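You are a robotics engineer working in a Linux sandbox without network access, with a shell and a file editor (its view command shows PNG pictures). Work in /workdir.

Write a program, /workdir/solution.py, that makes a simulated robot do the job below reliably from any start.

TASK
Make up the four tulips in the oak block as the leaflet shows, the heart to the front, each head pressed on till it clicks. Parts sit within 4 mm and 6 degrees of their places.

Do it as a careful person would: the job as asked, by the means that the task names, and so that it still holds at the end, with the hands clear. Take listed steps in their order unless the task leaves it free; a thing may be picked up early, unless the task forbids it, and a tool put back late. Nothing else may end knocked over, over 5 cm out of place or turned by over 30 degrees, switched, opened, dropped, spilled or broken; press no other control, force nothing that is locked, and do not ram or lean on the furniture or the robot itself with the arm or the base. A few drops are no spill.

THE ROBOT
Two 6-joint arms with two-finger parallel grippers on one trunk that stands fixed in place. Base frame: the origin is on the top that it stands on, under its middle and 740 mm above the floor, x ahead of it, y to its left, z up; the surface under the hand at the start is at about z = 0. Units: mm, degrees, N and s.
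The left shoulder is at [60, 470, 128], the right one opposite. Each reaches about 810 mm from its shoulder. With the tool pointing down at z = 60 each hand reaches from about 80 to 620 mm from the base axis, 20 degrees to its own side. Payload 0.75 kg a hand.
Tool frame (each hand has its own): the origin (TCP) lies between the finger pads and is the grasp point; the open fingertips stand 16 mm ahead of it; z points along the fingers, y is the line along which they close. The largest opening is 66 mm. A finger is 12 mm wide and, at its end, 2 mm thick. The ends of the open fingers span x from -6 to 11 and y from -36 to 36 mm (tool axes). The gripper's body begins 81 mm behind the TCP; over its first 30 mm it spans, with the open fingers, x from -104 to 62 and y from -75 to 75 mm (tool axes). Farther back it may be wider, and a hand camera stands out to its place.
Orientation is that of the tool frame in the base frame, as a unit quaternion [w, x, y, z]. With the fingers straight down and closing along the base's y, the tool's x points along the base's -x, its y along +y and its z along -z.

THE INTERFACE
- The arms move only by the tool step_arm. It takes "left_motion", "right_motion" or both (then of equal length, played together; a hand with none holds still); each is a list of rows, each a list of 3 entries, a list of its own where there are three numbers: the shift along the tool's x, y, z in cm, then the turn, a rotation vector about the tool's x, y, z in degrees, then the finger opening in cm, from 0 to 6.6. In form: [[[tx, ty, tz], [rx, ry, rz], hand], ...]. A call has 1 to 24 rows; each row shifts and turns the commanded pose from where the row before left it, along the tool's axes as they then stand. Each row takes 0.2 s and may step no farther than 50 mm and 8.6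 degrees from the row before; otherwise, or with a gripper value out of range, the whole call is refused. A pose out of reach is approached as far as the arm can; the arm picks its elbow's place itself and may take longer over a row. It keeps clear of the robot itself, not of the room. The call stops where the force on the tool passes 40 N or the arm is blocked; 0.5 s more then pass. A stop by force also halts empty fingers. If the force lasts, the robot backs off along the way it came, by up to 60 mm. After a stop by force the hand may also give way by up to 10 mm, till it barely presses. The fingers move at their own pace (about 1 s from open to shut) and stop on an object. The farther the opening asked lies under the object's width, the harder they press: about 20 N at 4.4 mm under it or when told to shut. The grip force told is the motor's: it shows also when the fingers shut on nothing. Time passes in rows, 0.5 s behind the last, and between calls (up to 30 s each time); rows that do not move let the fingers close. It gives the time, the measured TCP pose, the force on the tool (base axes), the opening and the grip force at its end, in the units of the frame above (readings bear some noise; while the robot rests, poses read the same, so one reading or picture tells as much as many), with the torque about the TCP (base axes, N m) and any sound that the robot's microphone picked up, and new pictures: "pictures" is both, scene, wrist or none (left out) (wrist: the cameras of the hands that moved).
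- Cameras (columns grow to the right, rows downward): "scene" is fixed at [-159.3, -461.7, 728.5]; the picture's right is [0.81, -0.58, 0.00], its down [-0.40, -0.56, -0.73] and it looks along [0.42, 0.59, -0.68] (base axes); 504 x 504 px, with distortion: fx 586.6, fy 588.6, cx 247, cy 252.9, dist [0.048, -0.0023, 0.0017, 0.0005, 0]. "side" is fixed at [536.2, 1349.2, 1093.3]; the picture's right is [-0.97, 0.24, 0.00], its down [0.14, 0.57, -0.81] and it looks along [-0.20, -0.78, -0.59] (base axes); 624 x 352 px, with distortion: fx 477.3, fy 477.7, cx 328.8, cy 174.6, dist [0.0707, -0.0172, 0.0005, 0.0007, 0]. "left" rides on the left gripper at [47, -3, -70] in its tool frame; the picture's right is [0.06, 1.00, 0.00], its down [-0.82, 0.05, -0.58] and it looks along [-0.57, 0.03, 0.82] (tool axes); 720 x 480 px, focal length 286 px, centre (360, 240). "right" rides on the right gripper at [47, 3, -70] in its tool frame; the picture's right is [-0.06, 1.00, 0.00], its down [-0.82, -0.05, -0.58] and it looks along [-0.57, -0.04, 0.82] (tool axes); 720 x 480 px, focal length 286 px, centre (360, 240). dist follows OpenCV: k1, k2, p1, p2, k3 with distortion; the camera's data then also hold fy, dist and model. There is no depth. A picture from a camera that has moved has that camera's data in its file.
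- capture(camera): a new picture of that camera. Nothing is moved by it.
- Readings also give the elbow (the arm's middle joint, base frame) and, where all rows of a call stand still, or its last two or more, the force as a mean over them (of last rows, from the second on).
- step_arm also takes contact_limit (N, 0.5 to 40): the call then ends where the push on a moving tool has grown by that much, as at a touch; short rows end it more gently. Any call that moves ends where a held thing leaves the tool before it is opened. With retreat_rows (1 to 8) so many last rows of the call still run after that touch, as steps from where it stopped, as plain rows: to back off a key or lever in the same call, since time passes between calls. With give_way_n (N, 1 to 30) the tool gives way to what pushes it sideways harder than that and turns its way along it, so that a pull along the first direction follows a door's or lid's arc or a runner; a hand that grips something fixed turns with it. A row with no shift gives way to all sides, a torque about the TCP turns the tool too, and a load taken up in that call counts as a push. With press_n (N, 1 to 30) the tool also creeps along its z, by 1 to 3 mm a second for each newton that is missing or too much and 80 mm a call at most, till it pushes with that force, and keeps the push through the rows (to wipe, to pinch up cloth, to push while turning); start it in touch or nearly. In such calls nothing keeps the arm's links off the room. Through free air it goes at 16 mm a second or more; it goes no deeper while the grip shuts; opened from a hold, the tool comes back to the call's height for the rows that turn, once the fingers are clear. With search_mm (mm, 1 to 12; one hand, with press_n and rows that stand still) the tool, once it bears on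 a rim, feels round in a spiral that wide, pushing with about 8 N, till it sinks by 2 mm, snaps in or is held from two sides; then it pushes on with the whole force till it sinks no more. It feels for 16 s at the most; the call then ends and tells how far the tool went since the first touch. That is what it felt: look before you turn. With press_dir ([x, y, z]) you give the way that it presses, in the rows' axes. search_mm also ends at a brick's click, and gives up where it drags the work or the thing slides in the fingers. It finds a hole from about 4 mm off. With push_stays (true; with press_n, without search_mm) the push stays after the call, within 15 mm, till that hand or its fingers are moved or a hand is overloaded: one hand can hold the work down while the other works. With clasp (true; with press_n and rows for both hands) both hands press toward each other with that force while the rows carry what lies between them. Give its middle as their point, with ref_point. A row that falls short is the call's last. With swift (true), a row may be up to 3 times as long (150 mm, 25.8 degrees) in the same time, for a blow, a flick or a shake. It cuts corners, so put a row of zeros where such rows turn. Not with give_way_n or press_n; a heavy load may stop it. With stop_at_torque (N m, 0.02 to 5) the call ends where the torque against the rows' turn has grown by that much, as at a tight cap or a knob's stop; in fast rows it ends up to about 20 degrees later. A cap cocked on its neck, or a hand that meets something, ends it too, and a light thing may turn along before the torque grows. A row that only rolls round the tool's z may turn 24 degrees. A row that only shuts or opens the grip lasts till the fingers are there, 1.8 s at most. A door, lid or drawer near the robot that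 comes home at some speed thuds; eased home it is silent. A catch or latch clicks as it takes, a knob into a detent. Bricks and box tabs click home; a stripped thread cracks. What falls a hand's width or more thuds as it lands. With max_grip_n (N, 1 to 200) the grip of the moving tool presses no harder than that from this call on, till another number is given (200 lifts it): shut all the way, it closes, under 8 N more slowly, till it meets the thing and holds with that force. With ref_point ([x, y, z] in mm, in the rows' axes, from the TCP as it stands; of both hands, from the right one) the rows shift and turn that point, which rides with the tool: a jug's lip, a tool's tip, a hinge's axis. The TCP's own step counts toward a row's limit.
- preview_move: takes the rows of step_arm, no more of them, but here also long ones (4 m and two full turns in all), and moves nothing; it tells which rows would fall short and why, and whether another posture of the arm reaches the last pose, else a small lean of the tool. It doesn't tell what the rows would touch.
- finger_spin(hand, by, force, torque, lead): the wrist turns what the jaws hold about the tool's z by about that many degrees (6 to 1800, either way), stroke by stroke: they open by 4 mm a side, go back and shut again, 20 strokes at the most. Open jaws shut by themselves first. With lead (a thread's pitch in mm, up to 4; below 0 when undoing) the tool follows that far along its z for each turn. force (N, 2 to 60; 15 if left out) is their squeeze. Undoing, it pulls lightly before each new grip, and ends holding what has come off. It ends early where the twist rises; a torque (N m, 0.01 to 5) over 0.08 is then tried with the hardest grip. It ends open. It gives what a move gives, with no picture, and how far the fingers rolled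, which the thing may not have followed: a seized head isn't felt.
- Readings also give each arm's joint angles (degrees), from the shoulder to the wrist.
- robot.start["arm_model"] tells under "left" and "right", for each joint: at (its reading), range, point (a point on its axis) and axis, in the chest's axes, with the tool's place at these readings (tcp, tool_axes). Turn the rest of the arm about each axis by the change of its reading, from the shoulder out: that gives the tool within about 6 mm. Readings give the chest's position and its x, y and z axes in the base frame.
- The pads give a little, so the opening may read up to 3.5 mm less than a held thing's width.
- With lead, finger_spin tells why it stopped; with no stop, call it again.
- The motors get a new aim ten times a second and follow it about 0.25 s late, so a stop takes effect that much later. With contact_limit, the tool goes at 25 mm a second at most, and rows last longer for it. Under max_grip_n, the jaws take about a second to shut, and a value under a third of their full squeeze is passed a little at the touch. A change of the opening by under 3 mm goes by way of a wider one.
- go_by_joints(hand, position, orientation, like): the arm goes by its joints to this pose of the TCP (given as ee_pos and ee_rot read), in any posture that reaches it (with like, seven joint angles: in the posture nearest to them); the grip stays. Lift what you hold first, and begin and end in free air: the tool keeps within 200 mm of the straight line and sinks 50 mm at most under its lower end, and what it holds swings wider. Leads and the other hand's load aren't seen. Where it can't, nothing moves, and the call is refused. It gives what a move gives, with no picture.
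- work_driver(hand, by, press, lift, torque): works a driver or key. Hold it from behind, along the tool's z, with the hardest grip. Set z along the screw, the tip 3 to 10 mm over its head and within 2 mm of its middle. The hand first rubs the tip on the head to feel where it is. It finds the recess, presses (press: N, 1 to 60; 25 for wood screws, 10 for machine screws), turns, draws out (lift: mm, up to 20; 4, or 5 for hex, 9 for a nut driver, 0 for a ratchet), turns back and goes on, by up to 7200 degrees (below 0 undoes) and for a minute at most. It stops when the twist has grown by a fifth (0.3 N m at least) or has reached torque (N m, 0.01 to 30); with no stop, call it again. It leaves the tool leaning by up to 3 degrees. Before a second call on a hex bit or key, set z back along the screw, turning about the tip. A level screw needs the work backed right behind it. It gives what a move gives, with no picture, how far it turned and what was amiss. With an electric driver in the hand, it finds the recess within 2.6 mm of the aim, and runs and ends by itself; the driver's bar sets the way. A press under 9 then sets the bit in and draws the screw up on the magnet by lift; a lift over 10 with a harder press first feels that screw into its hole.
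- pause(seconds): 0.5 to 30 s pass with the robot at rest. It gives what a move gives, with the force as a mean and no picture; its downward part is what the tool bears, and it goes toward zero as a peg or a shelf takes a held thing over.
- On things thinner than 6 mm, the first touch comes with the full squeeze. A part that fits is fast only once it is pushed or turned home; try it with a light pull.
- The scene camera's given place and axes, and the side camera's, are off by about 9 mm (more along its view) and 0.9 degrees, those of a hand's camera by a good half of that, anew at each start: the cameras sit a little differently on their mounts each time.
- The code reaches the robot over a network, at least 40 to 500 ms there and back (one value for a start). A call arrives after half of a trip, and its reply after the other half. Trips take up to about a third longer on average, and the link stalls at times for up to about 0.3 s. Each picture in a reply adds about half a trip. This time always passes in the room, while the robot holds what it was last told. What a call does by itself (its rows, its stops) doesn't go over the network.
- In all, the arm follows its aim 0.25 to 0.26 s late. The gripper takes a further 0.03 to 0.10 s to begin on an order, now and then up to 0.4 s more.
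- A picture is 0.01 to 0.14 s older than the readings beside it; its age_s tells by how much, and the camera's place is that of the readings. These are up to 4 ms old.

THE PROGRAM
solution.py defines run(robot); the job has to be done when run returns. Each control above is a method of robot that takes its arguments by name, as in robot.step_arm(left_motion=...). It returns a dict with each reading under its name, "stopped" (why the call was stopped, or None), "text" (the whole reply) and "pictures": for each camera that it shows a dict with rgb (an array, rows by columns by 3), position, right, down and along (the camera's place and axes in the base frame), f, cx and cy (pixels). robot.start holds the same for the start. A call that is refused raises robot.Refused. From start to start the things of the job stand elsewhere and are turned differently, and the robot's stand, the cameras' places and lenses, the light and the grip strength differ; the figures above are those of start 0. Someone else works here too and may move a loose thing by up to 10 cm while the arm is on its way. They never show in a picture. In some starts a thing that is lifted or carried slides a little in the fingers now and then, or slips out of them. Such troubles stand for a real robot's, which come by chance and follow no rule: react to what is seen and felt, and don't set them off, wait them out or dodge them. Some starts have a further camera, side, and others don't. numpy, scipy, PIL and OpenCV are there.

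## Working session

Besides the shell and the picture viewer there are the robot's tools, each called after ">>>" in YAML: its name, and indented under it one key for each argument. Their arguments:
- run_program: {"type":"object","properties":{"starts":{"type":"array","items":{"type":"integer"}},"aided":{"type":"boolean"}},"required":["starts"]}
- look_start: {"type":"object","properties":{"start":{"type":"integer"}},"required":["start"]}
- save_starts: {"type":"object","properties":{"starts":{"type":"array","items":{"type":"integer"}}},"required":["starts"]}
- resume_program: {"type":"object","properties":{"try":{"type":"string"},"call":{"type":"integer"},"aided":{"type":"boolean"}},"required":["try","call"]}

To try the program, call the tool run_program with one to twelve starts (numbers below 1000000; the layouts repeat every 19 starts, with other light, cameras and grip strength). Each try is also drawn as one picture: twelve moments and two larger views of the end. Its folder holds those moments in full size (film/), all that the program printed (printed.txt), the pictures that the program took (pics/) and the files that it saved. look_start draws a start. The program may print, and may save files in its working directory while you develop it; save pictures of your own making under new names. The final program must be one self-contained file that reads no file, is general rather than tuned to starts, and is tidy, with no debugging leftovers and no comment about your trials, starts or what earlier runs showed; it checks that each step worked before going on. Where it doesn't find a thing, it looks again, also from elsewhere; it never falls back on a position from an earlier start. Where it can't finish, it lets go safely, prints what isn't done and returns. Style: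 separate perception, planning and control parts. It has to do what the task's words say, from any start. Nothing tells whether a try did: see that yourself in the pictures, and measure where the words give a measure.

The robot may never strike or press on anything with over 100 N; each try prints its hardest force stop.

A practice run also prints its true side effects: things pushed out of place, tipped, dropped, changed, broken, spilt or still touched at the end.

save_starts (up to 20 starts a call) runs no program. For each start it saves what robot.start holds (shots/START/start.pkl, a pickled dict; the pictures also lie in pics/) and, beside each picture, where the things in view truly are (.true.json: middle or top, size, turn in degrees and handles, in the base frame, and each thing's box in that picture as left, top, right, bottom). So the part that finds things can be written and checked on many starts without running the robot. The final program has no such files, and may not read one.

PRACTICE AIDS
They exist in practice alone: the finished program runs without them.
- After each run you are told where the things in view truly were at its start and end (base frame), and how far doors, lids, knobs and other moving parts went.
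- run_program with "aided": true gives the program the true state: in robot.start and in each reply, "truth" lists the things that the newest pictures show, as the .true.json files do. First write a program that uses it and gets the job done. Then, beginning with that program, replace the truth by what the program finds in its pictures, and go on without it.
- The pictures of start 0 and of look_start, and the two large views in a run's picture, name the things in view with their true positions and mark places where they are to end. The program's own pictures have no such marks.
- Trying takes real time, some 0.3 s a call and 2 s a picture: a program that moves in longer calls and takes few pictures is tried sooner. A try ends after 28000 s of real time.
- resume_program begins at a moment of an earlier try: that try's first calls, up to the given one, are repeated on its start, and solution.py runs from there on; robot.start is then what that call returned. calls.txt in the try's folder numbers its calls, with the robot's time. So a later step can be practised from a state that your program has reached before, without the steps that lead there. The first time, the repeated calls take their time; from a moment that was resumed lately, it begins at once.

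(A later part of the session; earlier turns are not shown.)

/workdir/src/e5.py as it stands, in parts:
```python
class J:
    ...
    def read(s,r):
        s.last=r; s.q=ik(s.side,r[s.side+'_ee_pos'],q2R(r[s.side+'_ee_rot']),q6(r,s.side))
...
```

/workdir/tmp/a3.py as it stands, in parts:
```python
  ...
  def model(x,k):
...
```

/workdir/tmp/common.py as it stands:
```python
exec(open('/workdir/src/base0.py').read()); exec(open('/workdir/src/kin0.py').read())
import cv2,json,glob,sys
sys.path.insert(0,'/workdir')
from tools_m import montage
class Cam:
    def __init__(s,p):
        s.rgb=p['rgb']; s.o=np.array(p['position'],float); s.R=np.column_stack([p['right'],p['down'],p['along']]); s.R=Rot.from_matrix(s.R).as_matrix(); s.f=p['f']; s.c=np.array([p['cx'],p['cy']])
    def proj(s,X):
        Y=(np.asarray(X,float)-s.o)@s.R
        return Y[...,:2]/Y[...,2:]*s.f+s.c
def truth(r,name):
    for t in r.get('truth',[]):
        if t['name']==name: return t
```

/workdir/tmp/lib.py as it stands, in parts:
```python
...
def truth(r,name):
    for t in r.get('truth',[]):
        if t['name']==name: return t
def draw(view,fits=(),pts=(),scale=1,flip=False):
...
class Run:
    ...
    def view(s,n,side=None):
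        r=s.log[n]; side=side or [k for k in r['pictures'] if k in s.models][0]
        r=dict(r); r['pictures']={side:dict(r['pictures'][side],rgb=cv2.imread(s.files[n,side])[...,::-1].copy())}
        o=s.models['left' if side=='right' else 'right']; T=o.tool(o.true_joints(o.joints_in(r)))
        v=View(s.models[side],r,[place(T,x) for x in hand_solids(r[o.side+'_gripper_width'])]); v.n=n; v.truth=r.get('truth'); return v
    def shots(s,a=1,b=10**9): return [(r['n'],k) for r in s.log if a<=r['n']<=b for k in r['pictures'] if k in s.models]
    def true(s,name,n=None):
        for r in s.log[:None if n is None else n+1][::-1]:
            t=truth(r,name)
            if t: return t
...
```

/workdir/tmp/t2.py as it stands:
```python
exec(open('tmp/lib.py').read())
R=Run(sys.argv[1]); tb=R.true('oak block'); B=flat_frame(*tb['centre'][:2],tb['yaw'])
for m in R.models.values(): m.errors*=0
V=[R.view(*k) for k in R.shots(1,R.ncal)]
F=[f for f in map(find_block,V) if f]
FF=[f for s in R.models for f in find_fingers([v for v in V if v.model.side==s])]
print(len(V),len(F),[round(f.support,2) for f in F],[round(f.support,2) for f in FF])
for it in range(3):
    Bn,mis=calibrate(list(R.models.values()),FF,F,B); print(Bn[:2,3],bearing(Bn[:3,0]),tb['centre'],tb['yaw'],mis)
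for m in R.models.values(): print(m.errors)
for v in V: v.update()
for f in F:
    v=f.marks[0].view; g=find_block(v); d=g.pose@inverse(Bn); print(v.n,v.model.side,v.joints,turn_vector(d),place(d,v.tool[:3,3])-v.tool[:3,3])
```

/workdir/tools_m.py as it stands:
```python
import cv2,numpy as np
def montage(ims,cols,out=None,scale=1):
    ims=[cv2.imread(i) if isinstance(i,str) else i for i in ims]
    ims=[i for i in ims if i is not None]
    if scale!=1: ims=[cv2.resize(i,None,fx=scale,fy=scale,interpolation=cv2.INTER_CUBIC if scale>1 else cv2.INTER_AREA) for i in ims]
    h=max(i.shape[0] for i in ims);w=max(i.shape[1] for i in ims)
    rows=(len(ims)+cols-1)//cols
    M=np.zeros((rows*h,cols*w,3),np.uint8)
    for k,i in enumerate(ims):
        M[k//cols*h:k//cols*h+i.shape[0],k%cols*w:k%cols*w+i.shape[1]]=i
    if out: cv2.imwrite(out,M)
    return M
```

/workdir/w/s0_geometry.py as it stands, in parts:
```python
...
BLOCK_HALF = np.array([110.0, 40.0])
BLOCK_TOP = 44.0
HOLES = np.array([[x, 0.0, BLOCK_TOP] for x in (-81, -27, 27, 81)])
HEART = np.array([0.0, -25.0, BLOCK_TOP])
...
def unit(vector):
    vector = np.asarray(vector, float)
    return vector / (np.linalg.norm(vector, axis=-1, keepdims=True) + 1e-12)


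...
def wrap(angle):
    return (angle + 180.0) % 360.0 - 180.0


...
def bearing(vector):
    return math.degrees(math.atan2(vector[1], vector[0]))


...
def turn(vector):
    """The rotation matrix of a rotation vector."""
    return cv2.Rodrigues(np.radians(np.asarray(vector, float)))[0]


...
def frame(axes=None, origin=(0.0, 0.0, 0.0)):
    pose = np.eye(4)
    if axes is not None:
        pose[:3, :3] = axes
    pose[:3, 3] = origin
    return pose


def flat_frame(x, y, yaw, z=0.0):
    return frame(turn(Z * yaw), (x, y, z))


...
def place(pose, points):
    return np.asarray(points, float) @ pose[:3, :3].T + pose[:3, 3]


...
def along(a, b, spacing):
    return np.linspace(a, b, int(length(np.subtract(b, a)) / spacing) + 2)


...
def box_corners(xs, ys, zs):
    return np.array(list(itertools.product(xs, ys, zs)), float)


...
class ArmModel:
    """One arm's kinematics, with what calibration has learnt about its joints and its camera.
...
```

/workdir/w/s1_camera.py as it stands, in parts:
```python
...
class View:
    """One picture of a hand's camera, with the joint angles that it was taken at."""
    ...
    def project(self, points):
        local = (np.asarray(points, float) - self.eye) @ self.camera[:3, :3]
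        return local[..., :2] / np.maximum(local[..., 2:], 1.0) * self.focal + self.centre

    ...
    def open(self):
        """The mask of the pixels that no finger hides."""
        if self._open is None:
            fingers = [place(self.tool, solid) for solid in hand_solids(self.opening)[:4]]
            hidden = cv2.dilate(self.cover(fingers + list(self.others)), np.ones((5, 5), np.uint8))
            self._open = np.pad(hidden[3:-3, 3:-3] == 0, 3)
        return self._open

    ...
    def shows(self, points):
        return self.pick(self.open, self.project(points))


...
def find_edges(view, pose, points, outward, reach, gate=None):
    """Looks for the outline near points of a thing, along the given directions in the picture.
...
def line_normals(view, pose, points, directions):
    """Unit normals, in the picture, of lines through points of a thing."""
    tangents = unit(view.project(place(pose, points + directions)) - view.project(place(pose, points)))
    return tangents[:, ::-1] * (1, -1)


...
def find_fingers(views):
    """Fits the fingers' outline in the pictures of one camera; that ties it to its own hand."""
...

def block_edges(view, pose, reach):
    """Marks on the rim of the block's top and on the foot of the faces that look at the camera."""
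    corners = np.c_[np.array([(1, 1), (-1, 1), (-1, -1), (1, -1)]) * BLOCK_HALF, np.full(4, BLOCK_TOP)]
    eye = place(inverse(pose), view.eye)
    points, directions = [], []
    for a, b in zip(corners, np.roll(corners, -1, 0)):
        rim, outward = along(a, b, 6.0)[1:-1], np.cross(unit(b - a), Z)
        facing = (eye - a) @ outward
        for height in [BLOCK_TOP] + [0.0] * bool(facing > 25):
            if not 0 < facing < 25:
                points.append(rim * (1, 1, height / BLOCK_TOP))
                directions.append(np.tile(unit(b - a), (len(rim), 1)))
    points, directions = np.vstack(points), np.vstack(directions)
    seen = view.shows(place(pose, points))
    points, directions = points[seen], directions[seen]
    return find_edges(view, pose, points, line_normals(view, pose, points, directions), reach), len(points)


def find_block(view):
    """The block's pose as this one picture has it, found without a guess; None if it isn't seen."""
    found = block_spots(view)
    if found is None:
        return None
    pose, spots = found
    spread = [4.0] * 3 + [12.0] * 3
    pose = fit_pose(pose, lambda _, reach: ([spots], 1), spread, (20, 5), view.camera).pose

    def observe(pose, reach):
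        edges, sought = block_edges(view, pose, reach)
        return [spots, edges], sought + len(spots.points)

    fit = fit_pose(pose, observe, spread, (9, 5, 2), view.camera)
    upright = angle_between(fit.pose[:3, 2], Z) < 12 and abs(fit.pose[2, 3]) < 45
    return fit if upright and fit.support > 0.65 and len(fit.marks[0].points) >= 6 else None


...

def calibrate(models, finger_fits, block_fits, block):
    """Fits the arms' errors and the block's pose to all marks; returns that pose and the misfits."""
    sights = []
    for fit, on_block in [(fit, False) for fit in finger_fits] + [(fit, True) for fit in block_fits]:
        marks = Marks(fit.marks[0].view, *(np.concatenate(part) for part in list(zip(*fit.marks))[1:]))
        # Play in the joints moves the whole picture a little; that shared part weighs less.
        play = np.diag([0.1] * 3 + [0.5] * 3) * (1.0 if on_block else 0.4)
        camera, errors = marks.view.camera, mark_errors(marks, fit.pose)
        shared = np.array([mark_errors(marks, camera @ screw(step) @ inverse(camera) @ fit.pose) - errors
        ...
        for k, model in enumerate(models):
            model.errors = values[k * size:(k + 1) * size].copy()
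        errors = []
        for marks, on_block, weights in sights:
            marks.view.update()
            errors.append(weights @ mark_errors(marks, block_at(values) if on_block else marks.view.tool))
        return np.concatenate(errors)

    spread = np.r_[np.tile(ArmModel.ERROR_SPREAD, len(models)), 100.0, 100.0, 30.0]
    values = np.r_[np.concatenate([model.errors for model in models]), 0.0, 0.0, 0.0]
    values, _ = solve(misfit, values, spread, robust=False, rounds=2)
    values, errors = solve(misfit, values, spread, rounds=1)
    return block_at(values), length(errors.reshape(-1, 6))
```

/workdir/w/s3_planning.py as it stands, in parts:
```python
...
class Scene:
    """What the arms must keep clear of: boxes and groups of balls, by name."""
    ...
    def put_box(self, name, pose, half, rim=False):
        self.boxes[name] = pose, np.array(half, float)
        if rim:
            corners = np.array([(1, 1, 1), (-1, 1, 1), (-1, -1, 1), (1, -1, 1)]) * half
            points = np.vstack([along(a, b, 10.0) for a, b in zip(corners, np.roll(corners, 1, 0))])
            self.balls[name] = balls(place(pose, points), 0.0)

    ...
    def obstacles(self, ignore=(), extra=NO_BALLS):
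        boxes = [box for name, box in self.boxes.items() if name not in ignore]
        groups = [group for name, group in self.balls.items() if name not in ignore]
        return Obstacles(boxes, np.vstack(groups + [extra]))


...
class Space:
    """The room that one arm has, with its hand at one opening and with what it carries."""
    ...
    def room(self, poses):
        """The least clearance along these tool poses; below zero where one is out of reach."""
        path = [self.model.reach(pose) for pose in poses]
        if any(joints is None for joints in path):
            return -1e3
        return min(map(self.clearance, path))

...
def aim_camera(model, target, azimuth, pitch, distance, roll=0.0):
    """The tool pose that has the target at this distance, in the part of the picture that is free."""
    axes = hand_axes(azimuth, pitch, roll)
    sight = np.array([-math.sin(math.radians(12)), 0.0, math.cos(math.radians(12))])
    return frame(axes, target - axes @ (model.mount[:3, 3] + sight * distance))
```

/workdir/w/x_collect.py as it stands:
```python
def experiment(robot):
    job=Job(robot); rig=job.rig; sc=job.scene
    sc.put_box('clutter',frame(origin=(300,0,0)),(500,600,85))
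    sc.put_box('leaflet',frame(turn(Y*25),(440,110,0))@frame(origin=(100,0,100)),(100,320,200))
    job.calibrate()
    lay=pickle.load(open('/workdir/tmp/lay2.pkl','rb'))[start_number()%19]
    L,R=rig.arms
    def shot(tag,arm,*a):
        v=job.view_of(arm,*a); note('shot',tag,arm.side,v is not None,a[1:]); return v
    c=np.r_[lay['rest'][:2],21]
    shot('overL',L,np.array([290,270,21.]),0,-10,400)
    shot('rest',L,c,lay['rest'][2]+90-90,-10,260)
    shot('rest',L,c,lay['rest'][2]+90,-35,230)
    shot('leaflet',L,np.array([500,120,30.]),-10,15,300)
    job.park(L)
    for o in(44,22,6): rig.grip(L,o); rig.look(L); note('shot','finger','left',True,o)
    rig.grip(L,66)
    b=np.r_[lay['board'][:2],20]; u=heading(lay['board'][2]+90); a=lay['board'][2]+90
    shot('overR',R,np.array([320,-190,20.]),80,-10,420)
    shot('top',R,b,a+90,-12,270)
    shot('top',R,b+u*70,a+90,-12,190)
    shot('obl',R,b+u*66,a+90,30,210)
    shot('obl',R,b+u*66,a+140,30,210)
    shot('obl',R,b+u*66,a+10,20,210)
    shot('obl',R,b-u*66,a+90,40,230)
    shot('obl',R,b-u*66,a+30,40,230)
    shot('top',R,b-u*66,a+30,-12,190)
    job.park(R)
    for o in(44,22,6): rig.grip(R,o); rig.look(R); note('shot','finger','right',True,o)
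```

```bash
cd /workdir; cat build.sh; time python3 tmp/t2.py 009; cat runs/009_start1/notes.txt | cut -c1-300 | head -40
```

```text
#!/bin/sh
# usage: build.sh [experiment file]
cd /workdir/w; cat s[0-9]*.py $1 dev.py > ../solution.py; python3 -m py_compile ../solution.py
23 23 [1.0, 1.0, 1.0, 0.99, 0.99, 1.0, 1.0, 0.96, 0.95, 0.95, 1.0, 0.93, 1.0, 0.98, 1.0, 0.98, 1.0, 1.0, 0.96, 0.97, 0.98, 0.99, 0.97] [1.0, 1.0, 1.0, 1.0, 1.0, 1.0, 1.0, 1.0, 1.0, 1.0, 1.0, 1.0]
[337.21   3.17] -174.92994099912642 [325.0, 7.0, 22.0] -174.0 [0.79 1.36 1.25 1.05 0.61 0.96 0.55 0.75 0.69 0.68 0.65 0.63 5.72 3.33 4.47 5.5  2.34 0.98 2.87 1.59 8.12 6.44 2.37 3.   5.52 5.46 5.59 1.48 2.41 1.93 2.01 5.75 1.7
 2.26 1.93]
[337.37   3.15] -174.8950301856926 [325.0, 7.0, 22.0] -174.0 [0.79 1.42 1.28 1.09 0.6  1.01 0.61 0.73 0.72 0.68 0.63 0.65 5.66 3.08 4.13 5.38 2.37 1.03 2.84 1.67 8.18 6.72 2.35 2.76 5.48 5.26 5.23 1.48 2.43 1.77 2.15 5.87 1.66
 2.34 1.79]
[337.37   3.15] -174.89437370687855 [325.0, 7.0, 22.0] -174.0 [0.79 1.42 1.27 1.09 0.6  1.01 0.61 0.73 0.72 0.68 0.63 0.65 5.66 3.07 4.13 5.38 2.37 1.03 2.84 1.67 8.18 6.71 2.35 2.76 5.47 5.25 5.22 1.48 2.43 1.77 2.15 5.87 1.66
 2.34 1.79]
[-1.39 -0.08  0.34  4.35 -2.62  3.01  0.04 -0.2   0.17  0.01 -0.02  0.87  1.14  0.77 -0.34 -0.02 -6.07  2.3  -0.03]
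[-1.69 -0.39  0.16  2.13 -1.54 -1.04  0.03  0.12  0.31  0.2   0.02 -0.87  1.9  -0.16  0.3  -0.24 -0.12 -0.02  4.89]
3 right [ 56.87  19.11  50.5   -0.21 110.79  46.8 ] [ 1.76 -0.59 -0.21] [-3.29 -7.92 -5.11]
5 right [ 75.12  42.44  39.92 -25.69 101.91  95.4 ] [0.55 0.47 0.04] [ 1.39 -1.42  1.42]
7 right [ 84.78   6.66 103.61 -45.51  58.92  85.1 ] [ 0.61  0.39 -0.15] [-0.04 -0.98  1.11]
9 right [58.91 28.59 64.8  -0.1  77.11 -1.1 ] [0.97 0.02 0.  ] [ 0.04 -1.66 -0.97]
11 right [ 37.03  14.49  92.26  39.12  63.68 -82.5 ] [ 0.12 -0.07 -0.  ] [-0.82 -0.17 -1.2 ]
13 right [ 56.6   41.86  36.06   4.6  101.38 -77.5 ] [0.49 0.12 0.04] [ 0.04 -1.04 -0.02]
16 left [ 69.22  33.93  25.01  -0.19 120.88  59.2 ] [-0.64 -0.51 -0.01] [-0.69  1.41 -1.47]
18 left [ 71.94  35.29  51.11 -25.19  96.41  94.6 ] [ 0.08 -0.05 -0.1 ] [-0.07  0.64  0.21]
20 left [ 81.12   2.57 108.97 -46.    55.39  83.6 ] [-1.49 -0.47  0.47] [ 1.17  0.63 -4.54]
22 left [55.38 25.61 69.48  0.89 75.18 -4.9 ] [-0.35  0.14 -0.16] [0.13 0.92 0.04]
24 left [ 32.43  14.8   92.19  40.31  66.6  -86.9 ] [-0.19 -0.05 -0.08] [-0.99  0.95 -0.7 ]
26 left [ 53.1   37.16  43.59   5.    98.61 -80.9 ] [ 0.51  0.17 -0.05] [-0.07 -0.6   0.1 ]
29 right [ 58.86  19.52  49.49  -2.72 112.58  48.1 ] [ 1.77 -0.47 -0.16] [-2.69 -7.65 -4.74]
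31 right [ 77.28  49.16  25.58 -28.81 109.49  94.  ] [-0.78  0.26  0.01] [ 2.61  1.36 -0.33]
34 right [ 86.99   9.12 100.28 -47.41  61.28  86.3 ] [ 0.87  0.43 -0.26] [ 0.64 -1.28  1.05]
36 right [61.22 30.89 60.25 -2.29 80.56  0.9 ] [ 0.24  0.11 -0.03] [ 0.37 -0.56  0.29]
38 right [ 39.14  16.1   89.58  36.82  65.49 -80.5 ] [ 0.17 -0.04  0.06] [-0.63 -0.02 -1.07]
41 left [ 70.58  30.52  32.5   -4.71 120.19  55.9 ] [ 0.04 -0.77  0.16] [-2.48 -1.55 -3.53]
43 left [ 76.43  42.02  40.18 -29.99 104.36  92.2 ] [-0.79  0.28 -0.02] [-0.25  1.68  2.25]
45 left [ 85.19   6.63 103.97 -50.11  60.57  81.6 ] [-1.13 -0.38  0.31] [-0.03  0.55 -2.85]
47 left [59.59 29.61 63.5  -4.1  80.3  -4.9 ] [ 0.08 -0.05  0.17] [-0.39  0.22  0.2 ]
49 left [ 38.19  16.51  90.08  35.4   66.88 -85.9 ] [-0.19 -0.05  0.02] [-1.24  0.77 -0.05]
51 left [ 57.62  46.93  26.43   0.71 108.61 -80.5 ] [ 0.2   0.12 -0.17] [ 0.97 -0.85  0.19]
26 t80 calibrate [0.52 0.79 0.67 1.1  1.66 1.45 5.76 3.27 4.75 5.33 2.69 0.85 2.97 1.63 8.96 6.88 1.85 2.36] [[-1.36 -0.39  0.31  4.41 -2.69  3.23  0.05 -0.13  0.2   0.19 -0.01  0.71  0.38  0.76 -0.28 -0.02 -6.13  2.28 -0.  ], [-1.61 -0.42  0.26  2.12 -1.4  -1.13  0.03  0.07  0.26  0.26  0.02 -0.71 
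51 t159 calibrate [0.71 0.88 1.37 0.55 0.65 0.51 5.9  4.47 5.21 1.56 2.91 3.16 1.86 5.82 1.77 3.53 1.45] [[-1.39 -0.04  0.05  4.3  -2.44  2.86  0.03 -0.12  0.15 -0.22 -0.01  0.64  0.78  0.72 -0.37 -0.03 -6.02  2.25 -0.05], [-1.64 -0.45  0.14  2.14 -1.53 -0.86  0.03  0.12  0.27  0.03  0.02 -0.64  0.7
54 t170 shot overL left True [0, -10, 400]
56 t175 shot rest left True [-62.00, -10, 260]
58 t183 shot rest left True [28.00, -35, 230]
60 t188 shot leaflet left True [-10, 15, 300]
63 t195 shot finger left True 44
65 t198 shot finger left True 22
67 t201 shot finger left True 6
70 t208 shot overR right True [80, -10, 420]
72 t214 shot top right True [87.00, -12, 270]
74 t217 shot top right True [87.00, -12, 190]
77 t226 shot obl right True [87.00, 30, 210]
79 t232 shot obl right True [137.00, 30, 210]
82 t241 shot obl right True [7.00, 20, 210]
85 t251 shot obl right True [87.00, 40, 230]
88 t260 shot obl right True [27.00, 40, 230]
91 t271 shot top right True [27.00, -12, 190]
94 t277 shot finger right True 44
96 t281 shot finger right True 22
98 t284 shot finger right True 6
98 t284 end cpu 7.52 wall 258.01
real	0m7.046s
user	0m6.807s
sys	0m0.299s
```

```bash
cd /workdir; cat > tmp/t4.py <<'E'
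exec(open('tmp/lib.py').read())
R=Run('009'); print(R.true('oak block'))
ims=[]
for n in (3,9,11,20):
    v=R.view(n); f=find_block(v)
    C=box_corners((-110,110),(-40,40),(0,44))
    p=v.project(place(f.pose,C)); lo=np.maximum(p.min(0)-10,0).astype(int); hi=(p.max(0)+10).astype(int)
    im=draw(v,[],[place(f.pose,C),place(f.pose,HOLES),place(f.pose,HEART)],scale=3)[lo[1]*3:hi[1]*3,lo[0]*3:hi[0]*3]
    c=np.zeros((700,1000,3),np.uint8); im=im[:700,:1000]; c[:im.shape[0],:im.shape[1]]=im; ims.append(c)
montage(ims,2,'tmp/a.png',1.0)
E
python3 tmp/t4.py
```

```text
{'name': 'oak block', 'centre': [325.0, 7.0, 22.0], 'size': [220.0, 80.0, 44.0], 'yaw': -174.0, 'tilt': 0, 'foot_top_z': [0.0, 44.0]}
```

View /workdir/tmp/a.png

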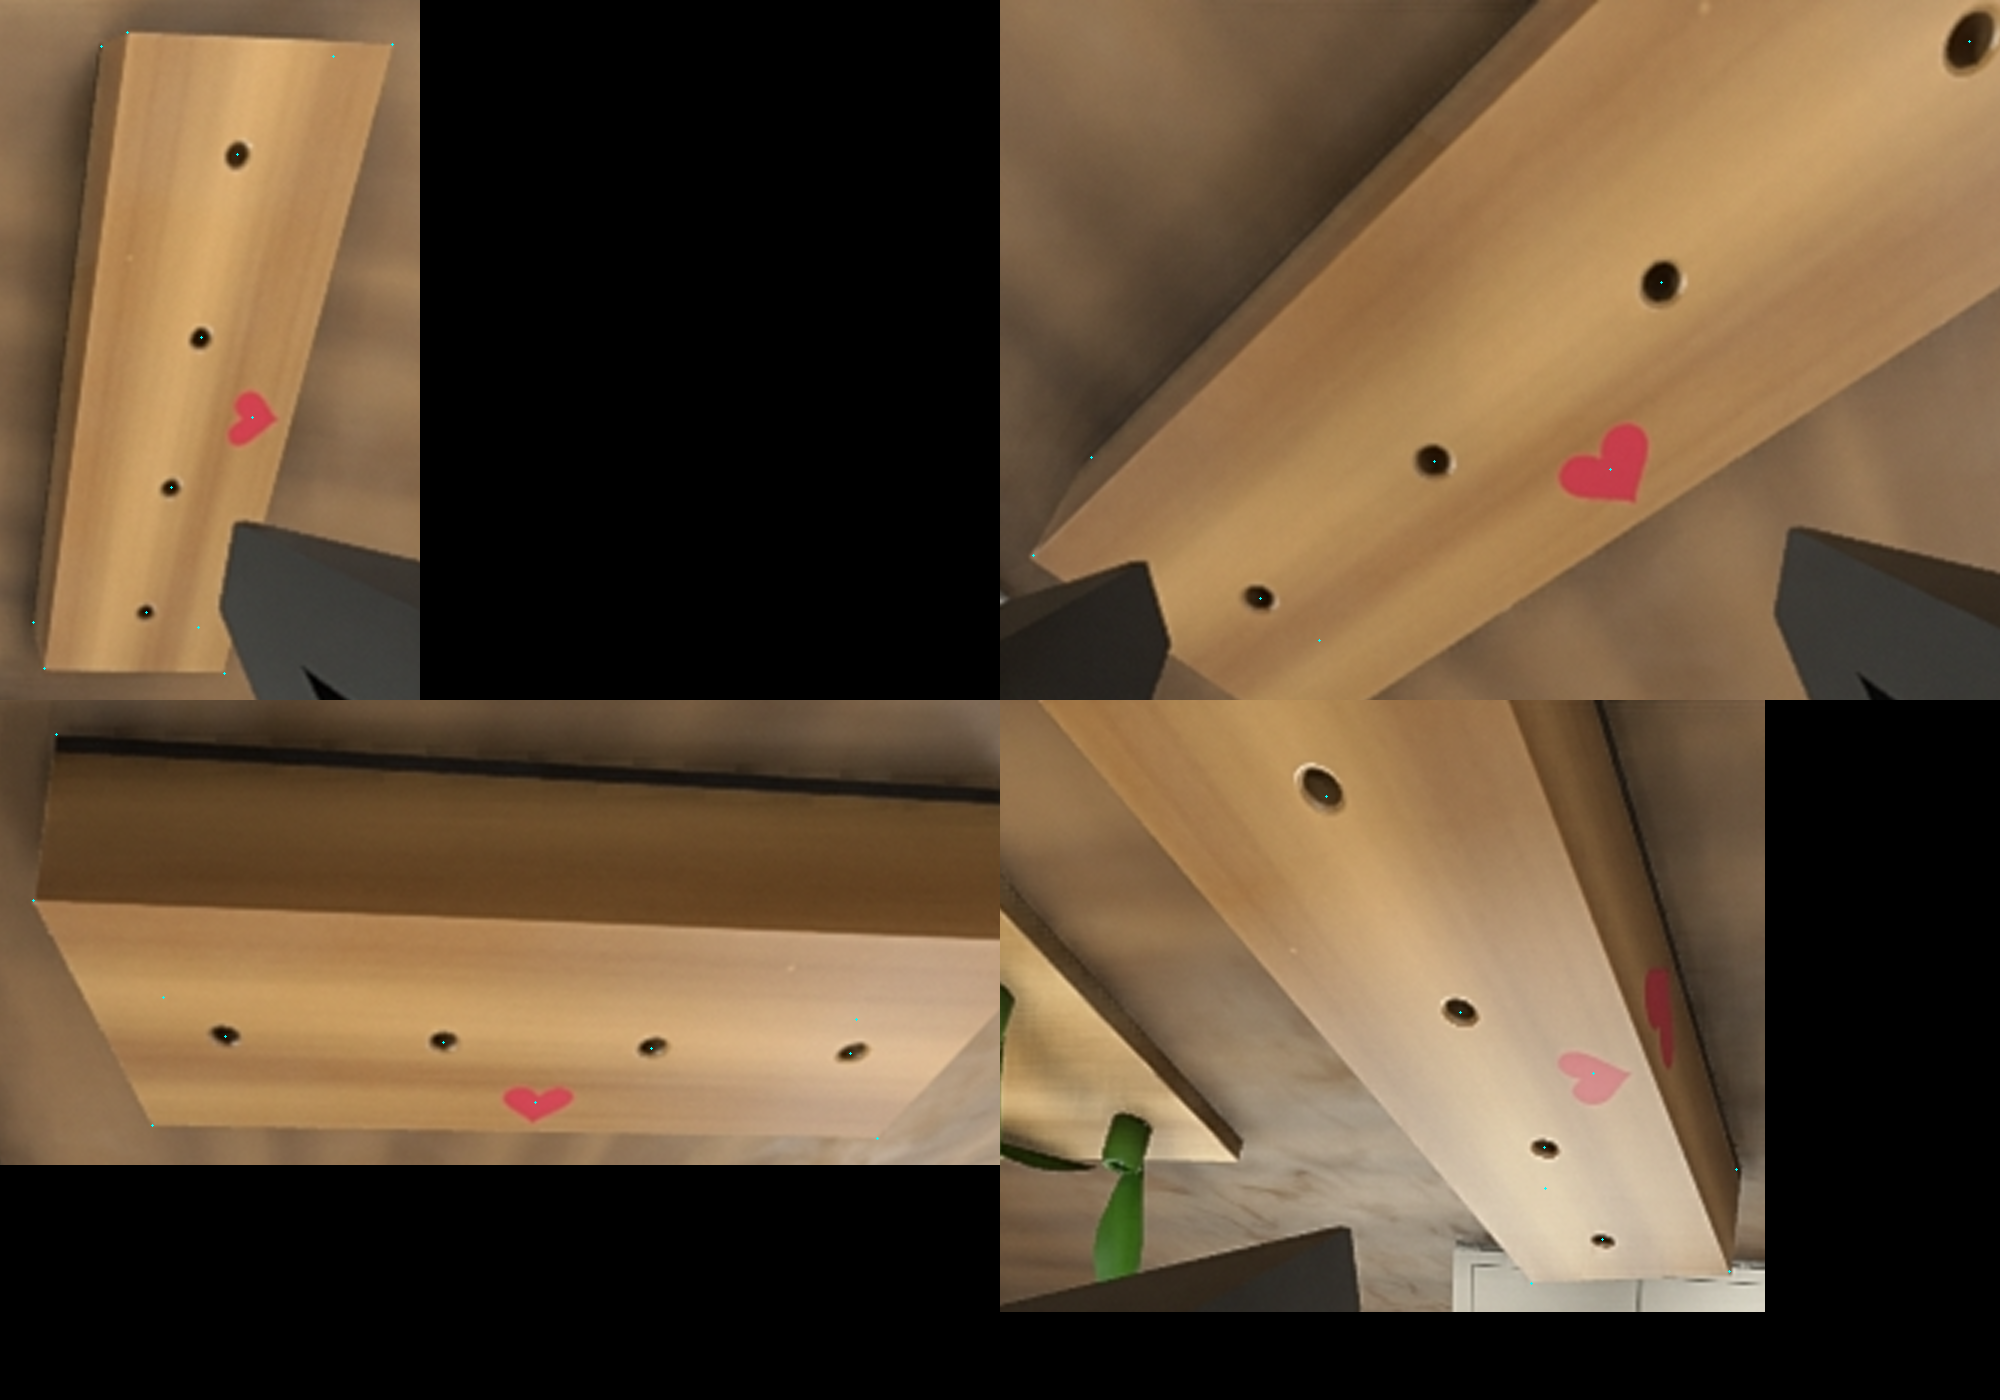

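```bash
cd /workdir; python3 - <<'E'
import re
s=open('w/s1_camera.py').read()
a=s.index('def block_edges'); b=s.index('def find_block')
s=s[:a]+'''def block_edges(view, pose, reach):
    """Marks on the rim of the block's top."""
    corners = np.c_[np.array([(1, 1), (-1, 1), (-1, -1), (1, -1)]) * BLOCK_HALF, np.full(4, BLOCK_TOP)]
    rims = [(along(a, b, 5.0)[1:-1], unit(b - a)) for a, b in zip(corners, np.roll(corners, -1, 0))]
    points = np.vstack([rim for rim, _ in rims])
    directions = np.vstack([np.tile(direction, (len(rim), 1)) for rim, direction in rims])
    seen = view.shows(place(pose, points))
    points, directions = points[seen], directions[seen]
    return find_edges(view, pose, points, line_normals(view, pose, points, directions), reach), len(points)


'''+s[b:]
open('w/s1_camera.py','w').write(s)
E
python3 tmp/t2.py 009
```

```text
23 22 [1.0, 0.99, 1.0, 0.99, 1.0, 1.0, 0.96, 1.0, 1.0, 1.0, 0.96, 1.0, 0.99, 1.0, 0.99, 1.0, 1.0, 0.93, 0.99, 0.98, 1.0, 0.97] [1.0, 1.0, 1.0, 1.0, 1.0, 1.0, 1.0, 1.0, 1.0, 1.0, 1.0, 1.0]
[337.09   3.42] -174.62639743974867 [325.0, 7.0, 22.0] -174.0 [0.71 1.22 1.08 0.86 0.61 0.8  0.28 0.47 0.42 0.51 0.51 0.32 0.79 2.03 0.84 2.37 1.36 2.32 1.58 2.02 1.06 2.09 1.52 0.68 4.4  3.07 0.75 2.49 1.11 2.82 2.46 1.45 2.13
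 2.09]
[337.17   3.48] -174.62041871985443 [325.0, 7.0, 22.0] -174.0 [0.66 1.2  1.04 0.84 0.56 0.77 0.25 0.44 0.44 0.52 0.49 0.32 0.74 1.89 0.83 2.37 1.29 2.41 1.6  2.35 1.08 1.85 1.49 0.65 4.12 2.89 0.79 2.51 1.16 2.88 2.82 1.4  1.92
 2.03]
[337.17   3.48] -174.62027615184343 [325.0, 7.0, 22.0] -174.0 [0.66 1.2  1.03 0.84 0.56 0.77 0.25 0.44 0.44 0.52 0.49 0.32 0.74 1.89 0.83 2.37 1.29 2.41 1.6  2.35 1.08 1.85 1.49 0.65 4.12 2.89 0.79 2.51 1.16 2.88 2.82 1.4  1.92
 2.03]
[-1.39  0.14  0.18  4.38 -2.54  3.3  -0.01 -0.18  0.17 -0.03 -0.02  1.15 -0.45  0.71 -0.37 -0.03 -6.02  2.21 -0.02]
[-1.7  -0.07  0.36  2.19 -1.64 -1.35 -0.01  0.07 -0.16  0.13  0.02 -1.15  1.46 -0.2   0.37 -0.23 -0.21 -0.08  4.9 ]
3 right [ 56.87  19.11  50.5   -0.21 110.79  46.8 ] [ 0.07  0.07 -0.02] [ 0.22 -0.71 -0.45]
7 right [ 84.78   6.66 103.61 -45.51  58.92  85.1 ] [ 0.33  0.18 -0.05] [ 0.24 -0.32  0.01]
9 right [58.91 28.59 64.8  -0.1  77.11 -1.1 ] [ 0.12 -0.09 -0.01] [ 0.07 -0.25 -0.22]
11 right [ 37.03  14.49  92.26  39.12  63.68 -82.5 ] [ 0.14 -0.29 -0.28] [-1.72 -0.59 -0.83]
13 right [ 56.6   41.86  36.06   4.6  101.38 -77.5 ] [-0.05  0.1   0.06] [-0.32  0.54  0.07]
16 left [ 69.22  33.93  25.01  -0.19 120.88  59.2 ] [-0.2  -0.05 -0.04] [ 1.28 -0.14  0.17]
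18 left [ 71.94  35.29  51.11 -25.19  96.41  94.6 ] [-0.21 -0.16 -0.1 ] [-0.02  1.07  0.02]
20 left [ 81.12   2.57 108.97 -46.    55.39  83.6 ] [0.09 0.2  0.16] [-0.02 -0.6   0.69]
22 left [55.38 25.61 69.48  0.89 75.18 -4.9 ] [0.16 0.11 0.  ] [ 0.01 -0.4   0.46]
24 left [ 32.43  14.8   92.19  40.31  66.6  -86.9 ] [-0.04 -0.03 -0.08] [-0.94  0.74 -0.35]
26 left [ 53.1   37.16  43.59   5.    98.61 -80.9 ] [ 0.34  0.21 -0.06] [ 0.1  -0.55 -0.07]
29 right [ 58.86  19.52  49.49  -2.72 112.58  48.1 ] [0.04 0.23 0.05] [ 0.99 -0.24  0.09]
31 right [ 77.28  49.16  25.58 -28.81 109.49  94.  ] [0.2  0.4  0.05] [ 3.26 -0.95  1.42]
34 right [ 86.99   9.12 100.28 -47.41  61.28  86.3 ] [ 0.59  0.23 -0.13] [ 0.96 -0.68  0.14]
36 right [61.22 30.89 60.25 -2.29 80.56  0.9 ] [ 0.05  0.01 -0.01] [ 0.36 -0.05  0.01]
38 right [ 39.14  16.1   89.58  36.82  65.49 -80.5 ] [ 0.22 -0.25 -0.19] [-1.54 -0.34 -0.82]
41 left [ 70.58  30.52  32.5   -4.71 120.19  55.9 ] [-0.51  0.01 -0.04] [ 0.7   2.11 -0.31]
43 left [ 76.43  42.02  40.18 -29.99 104.36  92.2 ] [-0.94 -0.16 -0.23] [-0.58  2.56  0.84]
45 left [ 85.19   6.63 103.97 -50.11  60.57  81.6 ] [0.17 0.23 0.15] [-0.   -1.21  0.62]
47 left [59.59 29.61 63.5  -4.1  80.3  -4.9 ] [0.22 0.14 0.08] [ 0.3  -0.62  0.01]
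49 left [ 38.19  16.51  90.08  35.4   66.88 -85.9 ] [-0.03 -0.02 -0.  ] [-1.21  0.54  0.12]
51 left [ 57.62  46.93  26.43   0.71 108.61 -80.5 ] [ 0.29  0.15 -0.18] [ 1.   -1.38  0.34]
```

```bash
cd /workdir; cat > tmp/t5.py <<'E'
exec(open('tmp/lib.py').read())
R=Run('009'); print([(r['n'],truth(r,'oak block')['centre']) for r in R.log if truth(r,'oak block')][::6])
tb=R.true('oak block'); B=flat_frame(*tb['centre'][:2],tb['yaw'])
for m in R.models.values(): m.errors*=0
V=[R.view(*k) for k in R.shots(1,R.ncal)]
F=[f for f in map(find_block,V) if f]
for f in F: print(f.marks[0].view.n,f.pose[:3,3],bearing(f.pose[:3,0]),f.pose[:3,2])
FF=[f for s in R.models for f in find_fingers([v for v in V if v.model.side==s])]
src=open('w/s1_camera.py').read(); src=src[src.index('def calibrate'):].replace('100.0, 100.0, 30.0','0.3,0.3,0.3'); exec(src)
for it in range(2):
    Bn,mis=calibrate(list(R.models.values()),FF,F,B); print(Bn[:2,3],bearing(Bn[:3,0]),tb['centre'],tb['yaw'],mis)
for m in R.models.values(): print(m.errors)
E
python3 tmp/t5.py; python3 tmp/a3.py 2>&1 | grep -A1 "+flex " | grep -v "^--"
```

```text
[(0, [325.0, 7.0, 22.0]), (6, [325.0, 7.0, 22.0]), (12, [325.0, 7.0, 22.0]), (18, [325.0, 7.0, 22.0]), (24, [325.0, 7.0, 22.0]), (30, [325.0, 7.0, 22.0]), (36, [325.0, 7.0, 22.0]), (42, [325.0, 7.0, 22.0]), (48, [325.0, 7.0, 22.0]), (54, [325.0, 7.0, 22.0]), (60, [325.0, 7.0, 22.0]), (66, [325.0, 7.0, 22.0]), (72, [325.0, 7.0, 22.0]), (78, [325.0, 7.0, 22.0]), (84, [325.0, 7.0, 22.0]), (90, [325.0, 7.0, 22.0]), (96, [325.0, 7.0, 22.0])]
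3 [332.88  -8.97   0.34] -175.41009344445212 [-0.01  0.04  1.  ]
7 [331.55   6.66   9.57] -174.7137826104535 [-0.03 -0.01  1.  ]
9 [329.58  -2.44   2.18] -174.4941061916944 [-0.02  0.04  1.  ]
11 [321.48  -4.21  -7.03] -173.0016229146019 [0.   0.04 1.  ]
13 [333.53  -3.13   2.26] -174.8982287148319 [-0.02  0.04  1.  ]
16 [353.96  34.1    4.52] -177.06056179393593 [-0.06 -0.06  1.  ]
18 [342.53  31.76   7.2 ] -177.71426596315797 [-0.06 -0.09  0.99]
20 [352.35  20.72   9.15] -178.16382719369304 [-0.1  -0.08  0.99]
22 [343.34  30.91  -7.66] -179.6009531163337 [-0.06 -0.08  0.99]
24 [321.    23.83 -20.54] 178.8359957878569 [-0.04 -0.05  1.  ]
26 [341.82  23.58  -6.68] -178.78738828702618 [-0.03 -0.07  1.  ]
29 [333.37  -8.26   1.32] -175.4578994537903 [-0.01  0.03  1.  ]
31 [328.74   2.48   8.6 ] -175.7809175855991 [-0.02  0.01  1.  ]
34 [331.88   7.14  10.39] -174.84317810106708 [-0.03 -0.01  1.  ]
36 [330.01  -2.47   3.49] -174.6433297084777 [-0.02  0.04  1.  ]
38 [322.65  -4.06  -6.44] -173.02532636627404 [-0.    0.04  1.  ]
41 [352.14  34.84   4.87] -177.20550616578083 [-0.06 -0.06  1.  ]
43 [341.87  28.94  13.1 ] -177.17973895749728 [-0.06 -0.07  1.  ]
45 [354.89  18.64  15.42] -177.89562702012915 [-0.1  -0.08  0.99]
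47 [346.52  28.42  -3.43] -179.27193334190736 [-0.06 -0.08  0.99]
49 [324.77  21.21 -17.04] 178.9090907025932 [-0.04 -0.05  1.  ]
51 [344.41  19.36  -2.34] -178.1911610094784 [-0.03 -0.07  1.  ]
[325.7    6.74] -174.59252115559582 [325.0, 7.0, 22.0] -174.0 [1.07 1.52 1.28 1.12 0.99 1.09 0.53 0.6  0.61 0.67 0.52 0.53 1.75 5.13 1.16 1.55 1.56 3.1  1.52 3.95 1.79 3.68 1.97 1.69 4.27 5.54 1.43 1.67 2.55 3.11 3.71 2.09 3.5
 3.65]
[325.7    6.74] -174.57968697281743 [325.0, 7.0, 22.0] -174.0 [1.1  1.55 1.34 1.21 1.01 1.11 0.52 0.61 0.64 0.66 0.52 0.55 1.71 5.1  1.19 1.55 1.47 3.17 1.37 4.33 1.92 3.61 1.95 1.66 4.29 5.52 1.44 1.67 2.57 3.08 4.16 2.09 3.37
 3.53]
[-0.79 -0.98  0.45  4.35 -2.54  3.89  0.07 -0.07  0.65 -0.09 -5.16  4.34 -1.3   0.64 -0.29 -0.02 -6.19  2.09 -0.02]
[-0.74 -0.55  0.38  2.25 -1.48 -0.52  0.03  0.09  0.25  0.29 -2.61 -1.42  0.2  -0.18  0.32 -0.24 -0.11 -0.08  4.88]
(2, 'right') +flex 14 cost 27.4 med [0.09 0.15 0.12 0.65 0.7  0.45]
    off [ 0.48  0.69 -0.24 -1.83  1.15 -0.89] cam [ 0.45  0.41 -0.04  1.13  3.6  -4.63] flex [-0.   -0.04 -0.06  0.01 -0.03 -0.29] sg [ 0. -0. -0.] bl [-0. -0. -0. -0. -0. -0.]
(2, 'left') +flex 12 cost 70.9 med [0.17 0.31 0.14 0.97 0.61 1.24]
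    off [ 0.79  0.7  -0.51 -2.65  1.13  1.37] cam [ 0.07  0.12 -0.06 -2.93  1.91  6.03] flex [-0.   -0.07  0.11  0.2   0.08  0.14] sg [-0. -0.  0.] bl [-0.  0.  0.  0. -0. -0.]
(6, 'right') +flex 15 cost 86.8 med [0.16 0.08 0.04 0.72 0.68 0.94]
    off [ 1.17 -0.19  0.18 -0.97 -2.07 -2.07] cam [-0.64 -0.24 -0.04  3.63 -3.5  -0.46] flex [ 0.    0.01 -0.08  0.52  0.39  0.1 ] sg [0. 0. 0.] bl [ 0. -0. -0. -0.  0.  0.]
(6, 'left') +flex 21 cost 85.9 med [0.33 0.22 0.09 1.14 1.04 0.73]
    off [-0.3   0.64  0.47 -0.85  1.53  3.74] cam [ 0.1  -0.26 -0.16 -3.78  4.98  8.05] flex [ 0.   -0.06 -0.24 -0.32  0.02 -0.19] sg [ 0. -0. -0.] bl [ 0.  0. -0. -0.  0. -0.]
(12, 'right') +flex 20 cost 42.3 med [0.09 0.17 0.08 0.61 0.35 0.8 ]
    off [-1.19 -0.33  0.14  2.76  0.75 -0.06] cam [-0.12  0.06  0.01  3.92 -0.24  2.42] flex [ 0.   -0.01 -0.04  0.28  0.07 -0.19] sg [ 0.  0. -0.] bl [-0. -0.  0.  0. -0. -0.]
(12, 'left') +flex 19 cost 34.6 med [0.13 0.2  0.07 0.65 0.68 0.74]
    off [ 0.04  0.17  0.07 -1.29  1.45  2.29] cam [-0.24  0.12 -0.05 -1.11 -0.43  3.35] flex [ 0.   -0.02 -0.13  0.37  0.31 -0.39] sg [ 0. -0. -0.] bl [-0. -0.  0.  0.  0. -0.]
(13, 'right') +flex 23 cost 96.2 med [0.11 0.11 0.07 0.7  0.65 0.45]
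    off [-0.31 -0.27  0.75  1.35 -0.32 -1.12] cam [ 0.05 -0.56 -0.04 -0.3   2.62 -6.7 ] flex [ 0.    0.01 -0.12 -0.21  0.01  0.08] sg [ 0. -0.  0.] bl [ 0.  0. -0.  0. -0. -0.]
(13, 'left') +flex 4 cost 12.9 med [0.24 0.11 0.13 0.25 1.23 0.27]
    off [ 1.02  0.81 -0.42 -2.77 -0.03 -0.53] cam [-0.04  0.08  0.02 -1.99  0.33  3.55] flex [-0.   -0.04 -0.03  0.02  0.11  0.  ] sg [ 0. -0.  0.] bl [-0. -0.  0.  0.  0. -0.]
```

```bash
cd /workdir; cat > tmp/t6.py <<'E'
exec(open('tmp/lib.py').read())
out={}
for st in (2,6,12,13):
    L=pickle.load(open(f'runs/006_start{st}/log.pkl','rb'))
    tb=truth(L[0],'oak block'); B=flat_frame(*tb['centre'][:2],tb['yaw'])
    M={k:ArmModel(k,L[0]) for k in('left','right')}
    V=[View(M[r['side']],r) for r in L[1:] if r['pictures'] and r['side']+'_joint angles' in r and abs(r[r['side']+'_joint angles'][5])>10 and np.linalg.norm(np.array(r[r['side']+'_ee_pos'])-r['cp'])<20]
    F=[f for f in map(find_block,V) if f]
    FF=[f for s in M for f in find_fingers([v for v in V if v.model.side==s][:6])]
    for it in range(2): Bn,mis=calibrate(list(M.values()),FF,F,B)
    print(st,len(V),len(F),Bn[:2,3]-B[:2,3],wrap(bearing(Bn[:3,0])-tb['yaw']),mis)
    for m in M.values(): print('   ',m.errors)
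E
python3 tmp/t6.py
```

```text
2 30 25 [-3.5   1.12] 0.3945602689269663 [ 1.3   0.9   0.8   0.74  1.23  0.9   1.41  2.72  1.62  1.16  1.03  1.46  0.86  1.36  0.68  1.93  2.27  1.67  1.34  1.91 12.69  3.12  2.12  1.86  1.59  1.14  1.75  1.62
  0.77  1.25  1.34]
    [ 0.88  0.2  -0.22 -2.66  1.19  1.29 -0.04  0.1   0.14  0.2  -0.01 -0.59 -0.15  0.25 -0.02 -0.18  1.23 -1.83  4.77]
    [ 0.73  0.65 -0.3  -1.91  1.05 -0.99 -0.05  0.    0.19 -0.    0.01  0.58  0.01  0.41 -0.4  -0.22  3.49  1.02 -6.27]
6 38 34 [0.84 4.34] 1.2086912953544129 [1.98 2.16 1.9  1.39 1.42 1.47 2.78 1.99 1.19 1.83 1.27 1.01 0.57 0.54 1.66 9.95 1.   1.75 1.37 9.46 3.51 1.03 1.16 1.91 1.97 1.49 1.29 1.78 0.8  2.72 2.34 1.62 2.33
 2.87 1.86 3.35 1.11 1.23 1.6  8.37]
    [-0.53 -0.11  0.47 -0.86  1.4   3.71 -0.01 -0.08  0.11  0.21  0.12  0.29  0.52 -0.27  0.29 -0.32  3.86 -0.93  9.  ]
    [ 1.37  0.23 -0.14 -1.02 -2.09 -2.04 -0.02 -0.08  0.31  0.2  -0.12 -0.3  -0.34  0.07  0.23  0.35 -2.49 -1.05 -1.38]
12 41 39 [-3.63  1.16] 0.014948722878813214 [0.85 1.21 0.75 1.08 0.91 0.97 0.97 1.22 1.25 1.61 3.93 0.92 1.53 3.39 2.21 0.88 1.54 1.25 2.   0.88 1.71 1.88 1.21 1.35 0.71 0.78 1.69 1.56 1.1  1.38 0.96 1.34 1.49
 1.12 2.21 3.77 2.5  0.96 1.52 1.1  1.71 1.75 1.47 1.34 0.84]
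    [ 0.57 -0.07 -0.05 -1.34  1.44  2.2  -0.02 -0.07  0.37  0.3  -0.08  1.74 -0.66  0.21  0.3  -0.05 -0.43 -0.06  4.03]
    [-0.62 -0.3  -0.01  2.7   0.73 -0.78 -0.01  0.    0.19  0.02  0.07 -1.74 -0.41  0.28 -0.35  0.57  0.62 -3.38 -0.28]
13 26 26 [3.11 0.89] 0.1273212905437333 [ 0.46  1.11  0.88  0.91  0.94  0.58  2.06  0.87  1.25  1.29  1.76  1.09  0.97  1.6   1.96  1.46  0.91  9.6   0.97  1.87  3.62  3.75  2.62  1.32  1.07 21.76  1.15  1.19
  1.03  0.61  0.57]
    [ 0.77  0.02 -0.29 -2.89 -0.12 -0.45  0.02  0.01  0.16  0.38 -0.08 -0.   -0.13  0.12 -0.05 -0.08  1.98 -1.51  4.48]
    [-0.6   0.26  0.16  1.36 -0.37 -1.24 -0.04 -0.04 -0.07 -0.09  0.08  0.01  0.68 -0.37  0.07 -0.09  1.85  4.14 -5.25]
```

```bash
cd /workdir; cat > tmp/t7.py <<'E'
exec(open('tmp/lib.py').read())
R=Run('009'); m=R.models['right']; m.errors*=0
sc=Scene(); sc.put_box('clutter',frame(origin=(300,0,0)),(500,600,85))
sc.put_box('leaflet',frame(turn(Y*25),(440,110,0))@frame(origin=(100,0,100)),(100,320,200))
sp=Space(m,sc.obstacles(),66)
P=[(250,-80),(250,140),(320,20),(400,-80),(400,140)]
for pitch in(-35,-20,0,20,40,55):
    row=[]
    for az in range(-60,181,20):
        ok=[max(sp.room([aim_camera(m,np.array([x,y,44.]),az,pitch,d)]) for d in(190,220,250,290))>18 for x,y in P]
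        row.append(''.join('#' if o else '.' for o in ok))
    print('%4d'%pitch,' '.join(row))
print('    ',' '.join('%5d'%a for a in range(-60,181,20)))
lay=pickle.load(open('tmp/lay2.pkl','rb')); print(lay[1])
E
python3 tmp/t7.py
```

```text
 -35 ###.. #.#.. #.... #.... ..... ..... ..... ..... ..... #.... ...#. ..##. ..##.
 -20 #.##. #.#.. #.... #.... #.... #.... #.... #.... #.... #.... #..#. #.##. #.##.
   0 #.##. #.##. #.##. #.##. #..#. #..#. #..#. #..#. #..#. #..#. #..#. #..#. #..#.
  20 #..#. #..#. #.##. #.##. #.##. ####. ####. ####. ####. #.##. #.##. #.... #....
  40 ..... ...#. ..##. ..##. #.### #.### ##### ##### ##### ###.. #.#.. #.... #....
  55 ..... ...#. ...#. ...#. #..## #.### #..#. #.### ####. ##... #.... ..... .....
       -60   -40   -20     0    20    40    60    80   100   120   140   160   180
{'rest': [np.float64(320.75), np.float64(292.5), -62.0], 'board': [275.0, -197.0, -93.0], 'block': [325.0, 7.0, -174.0]}
```

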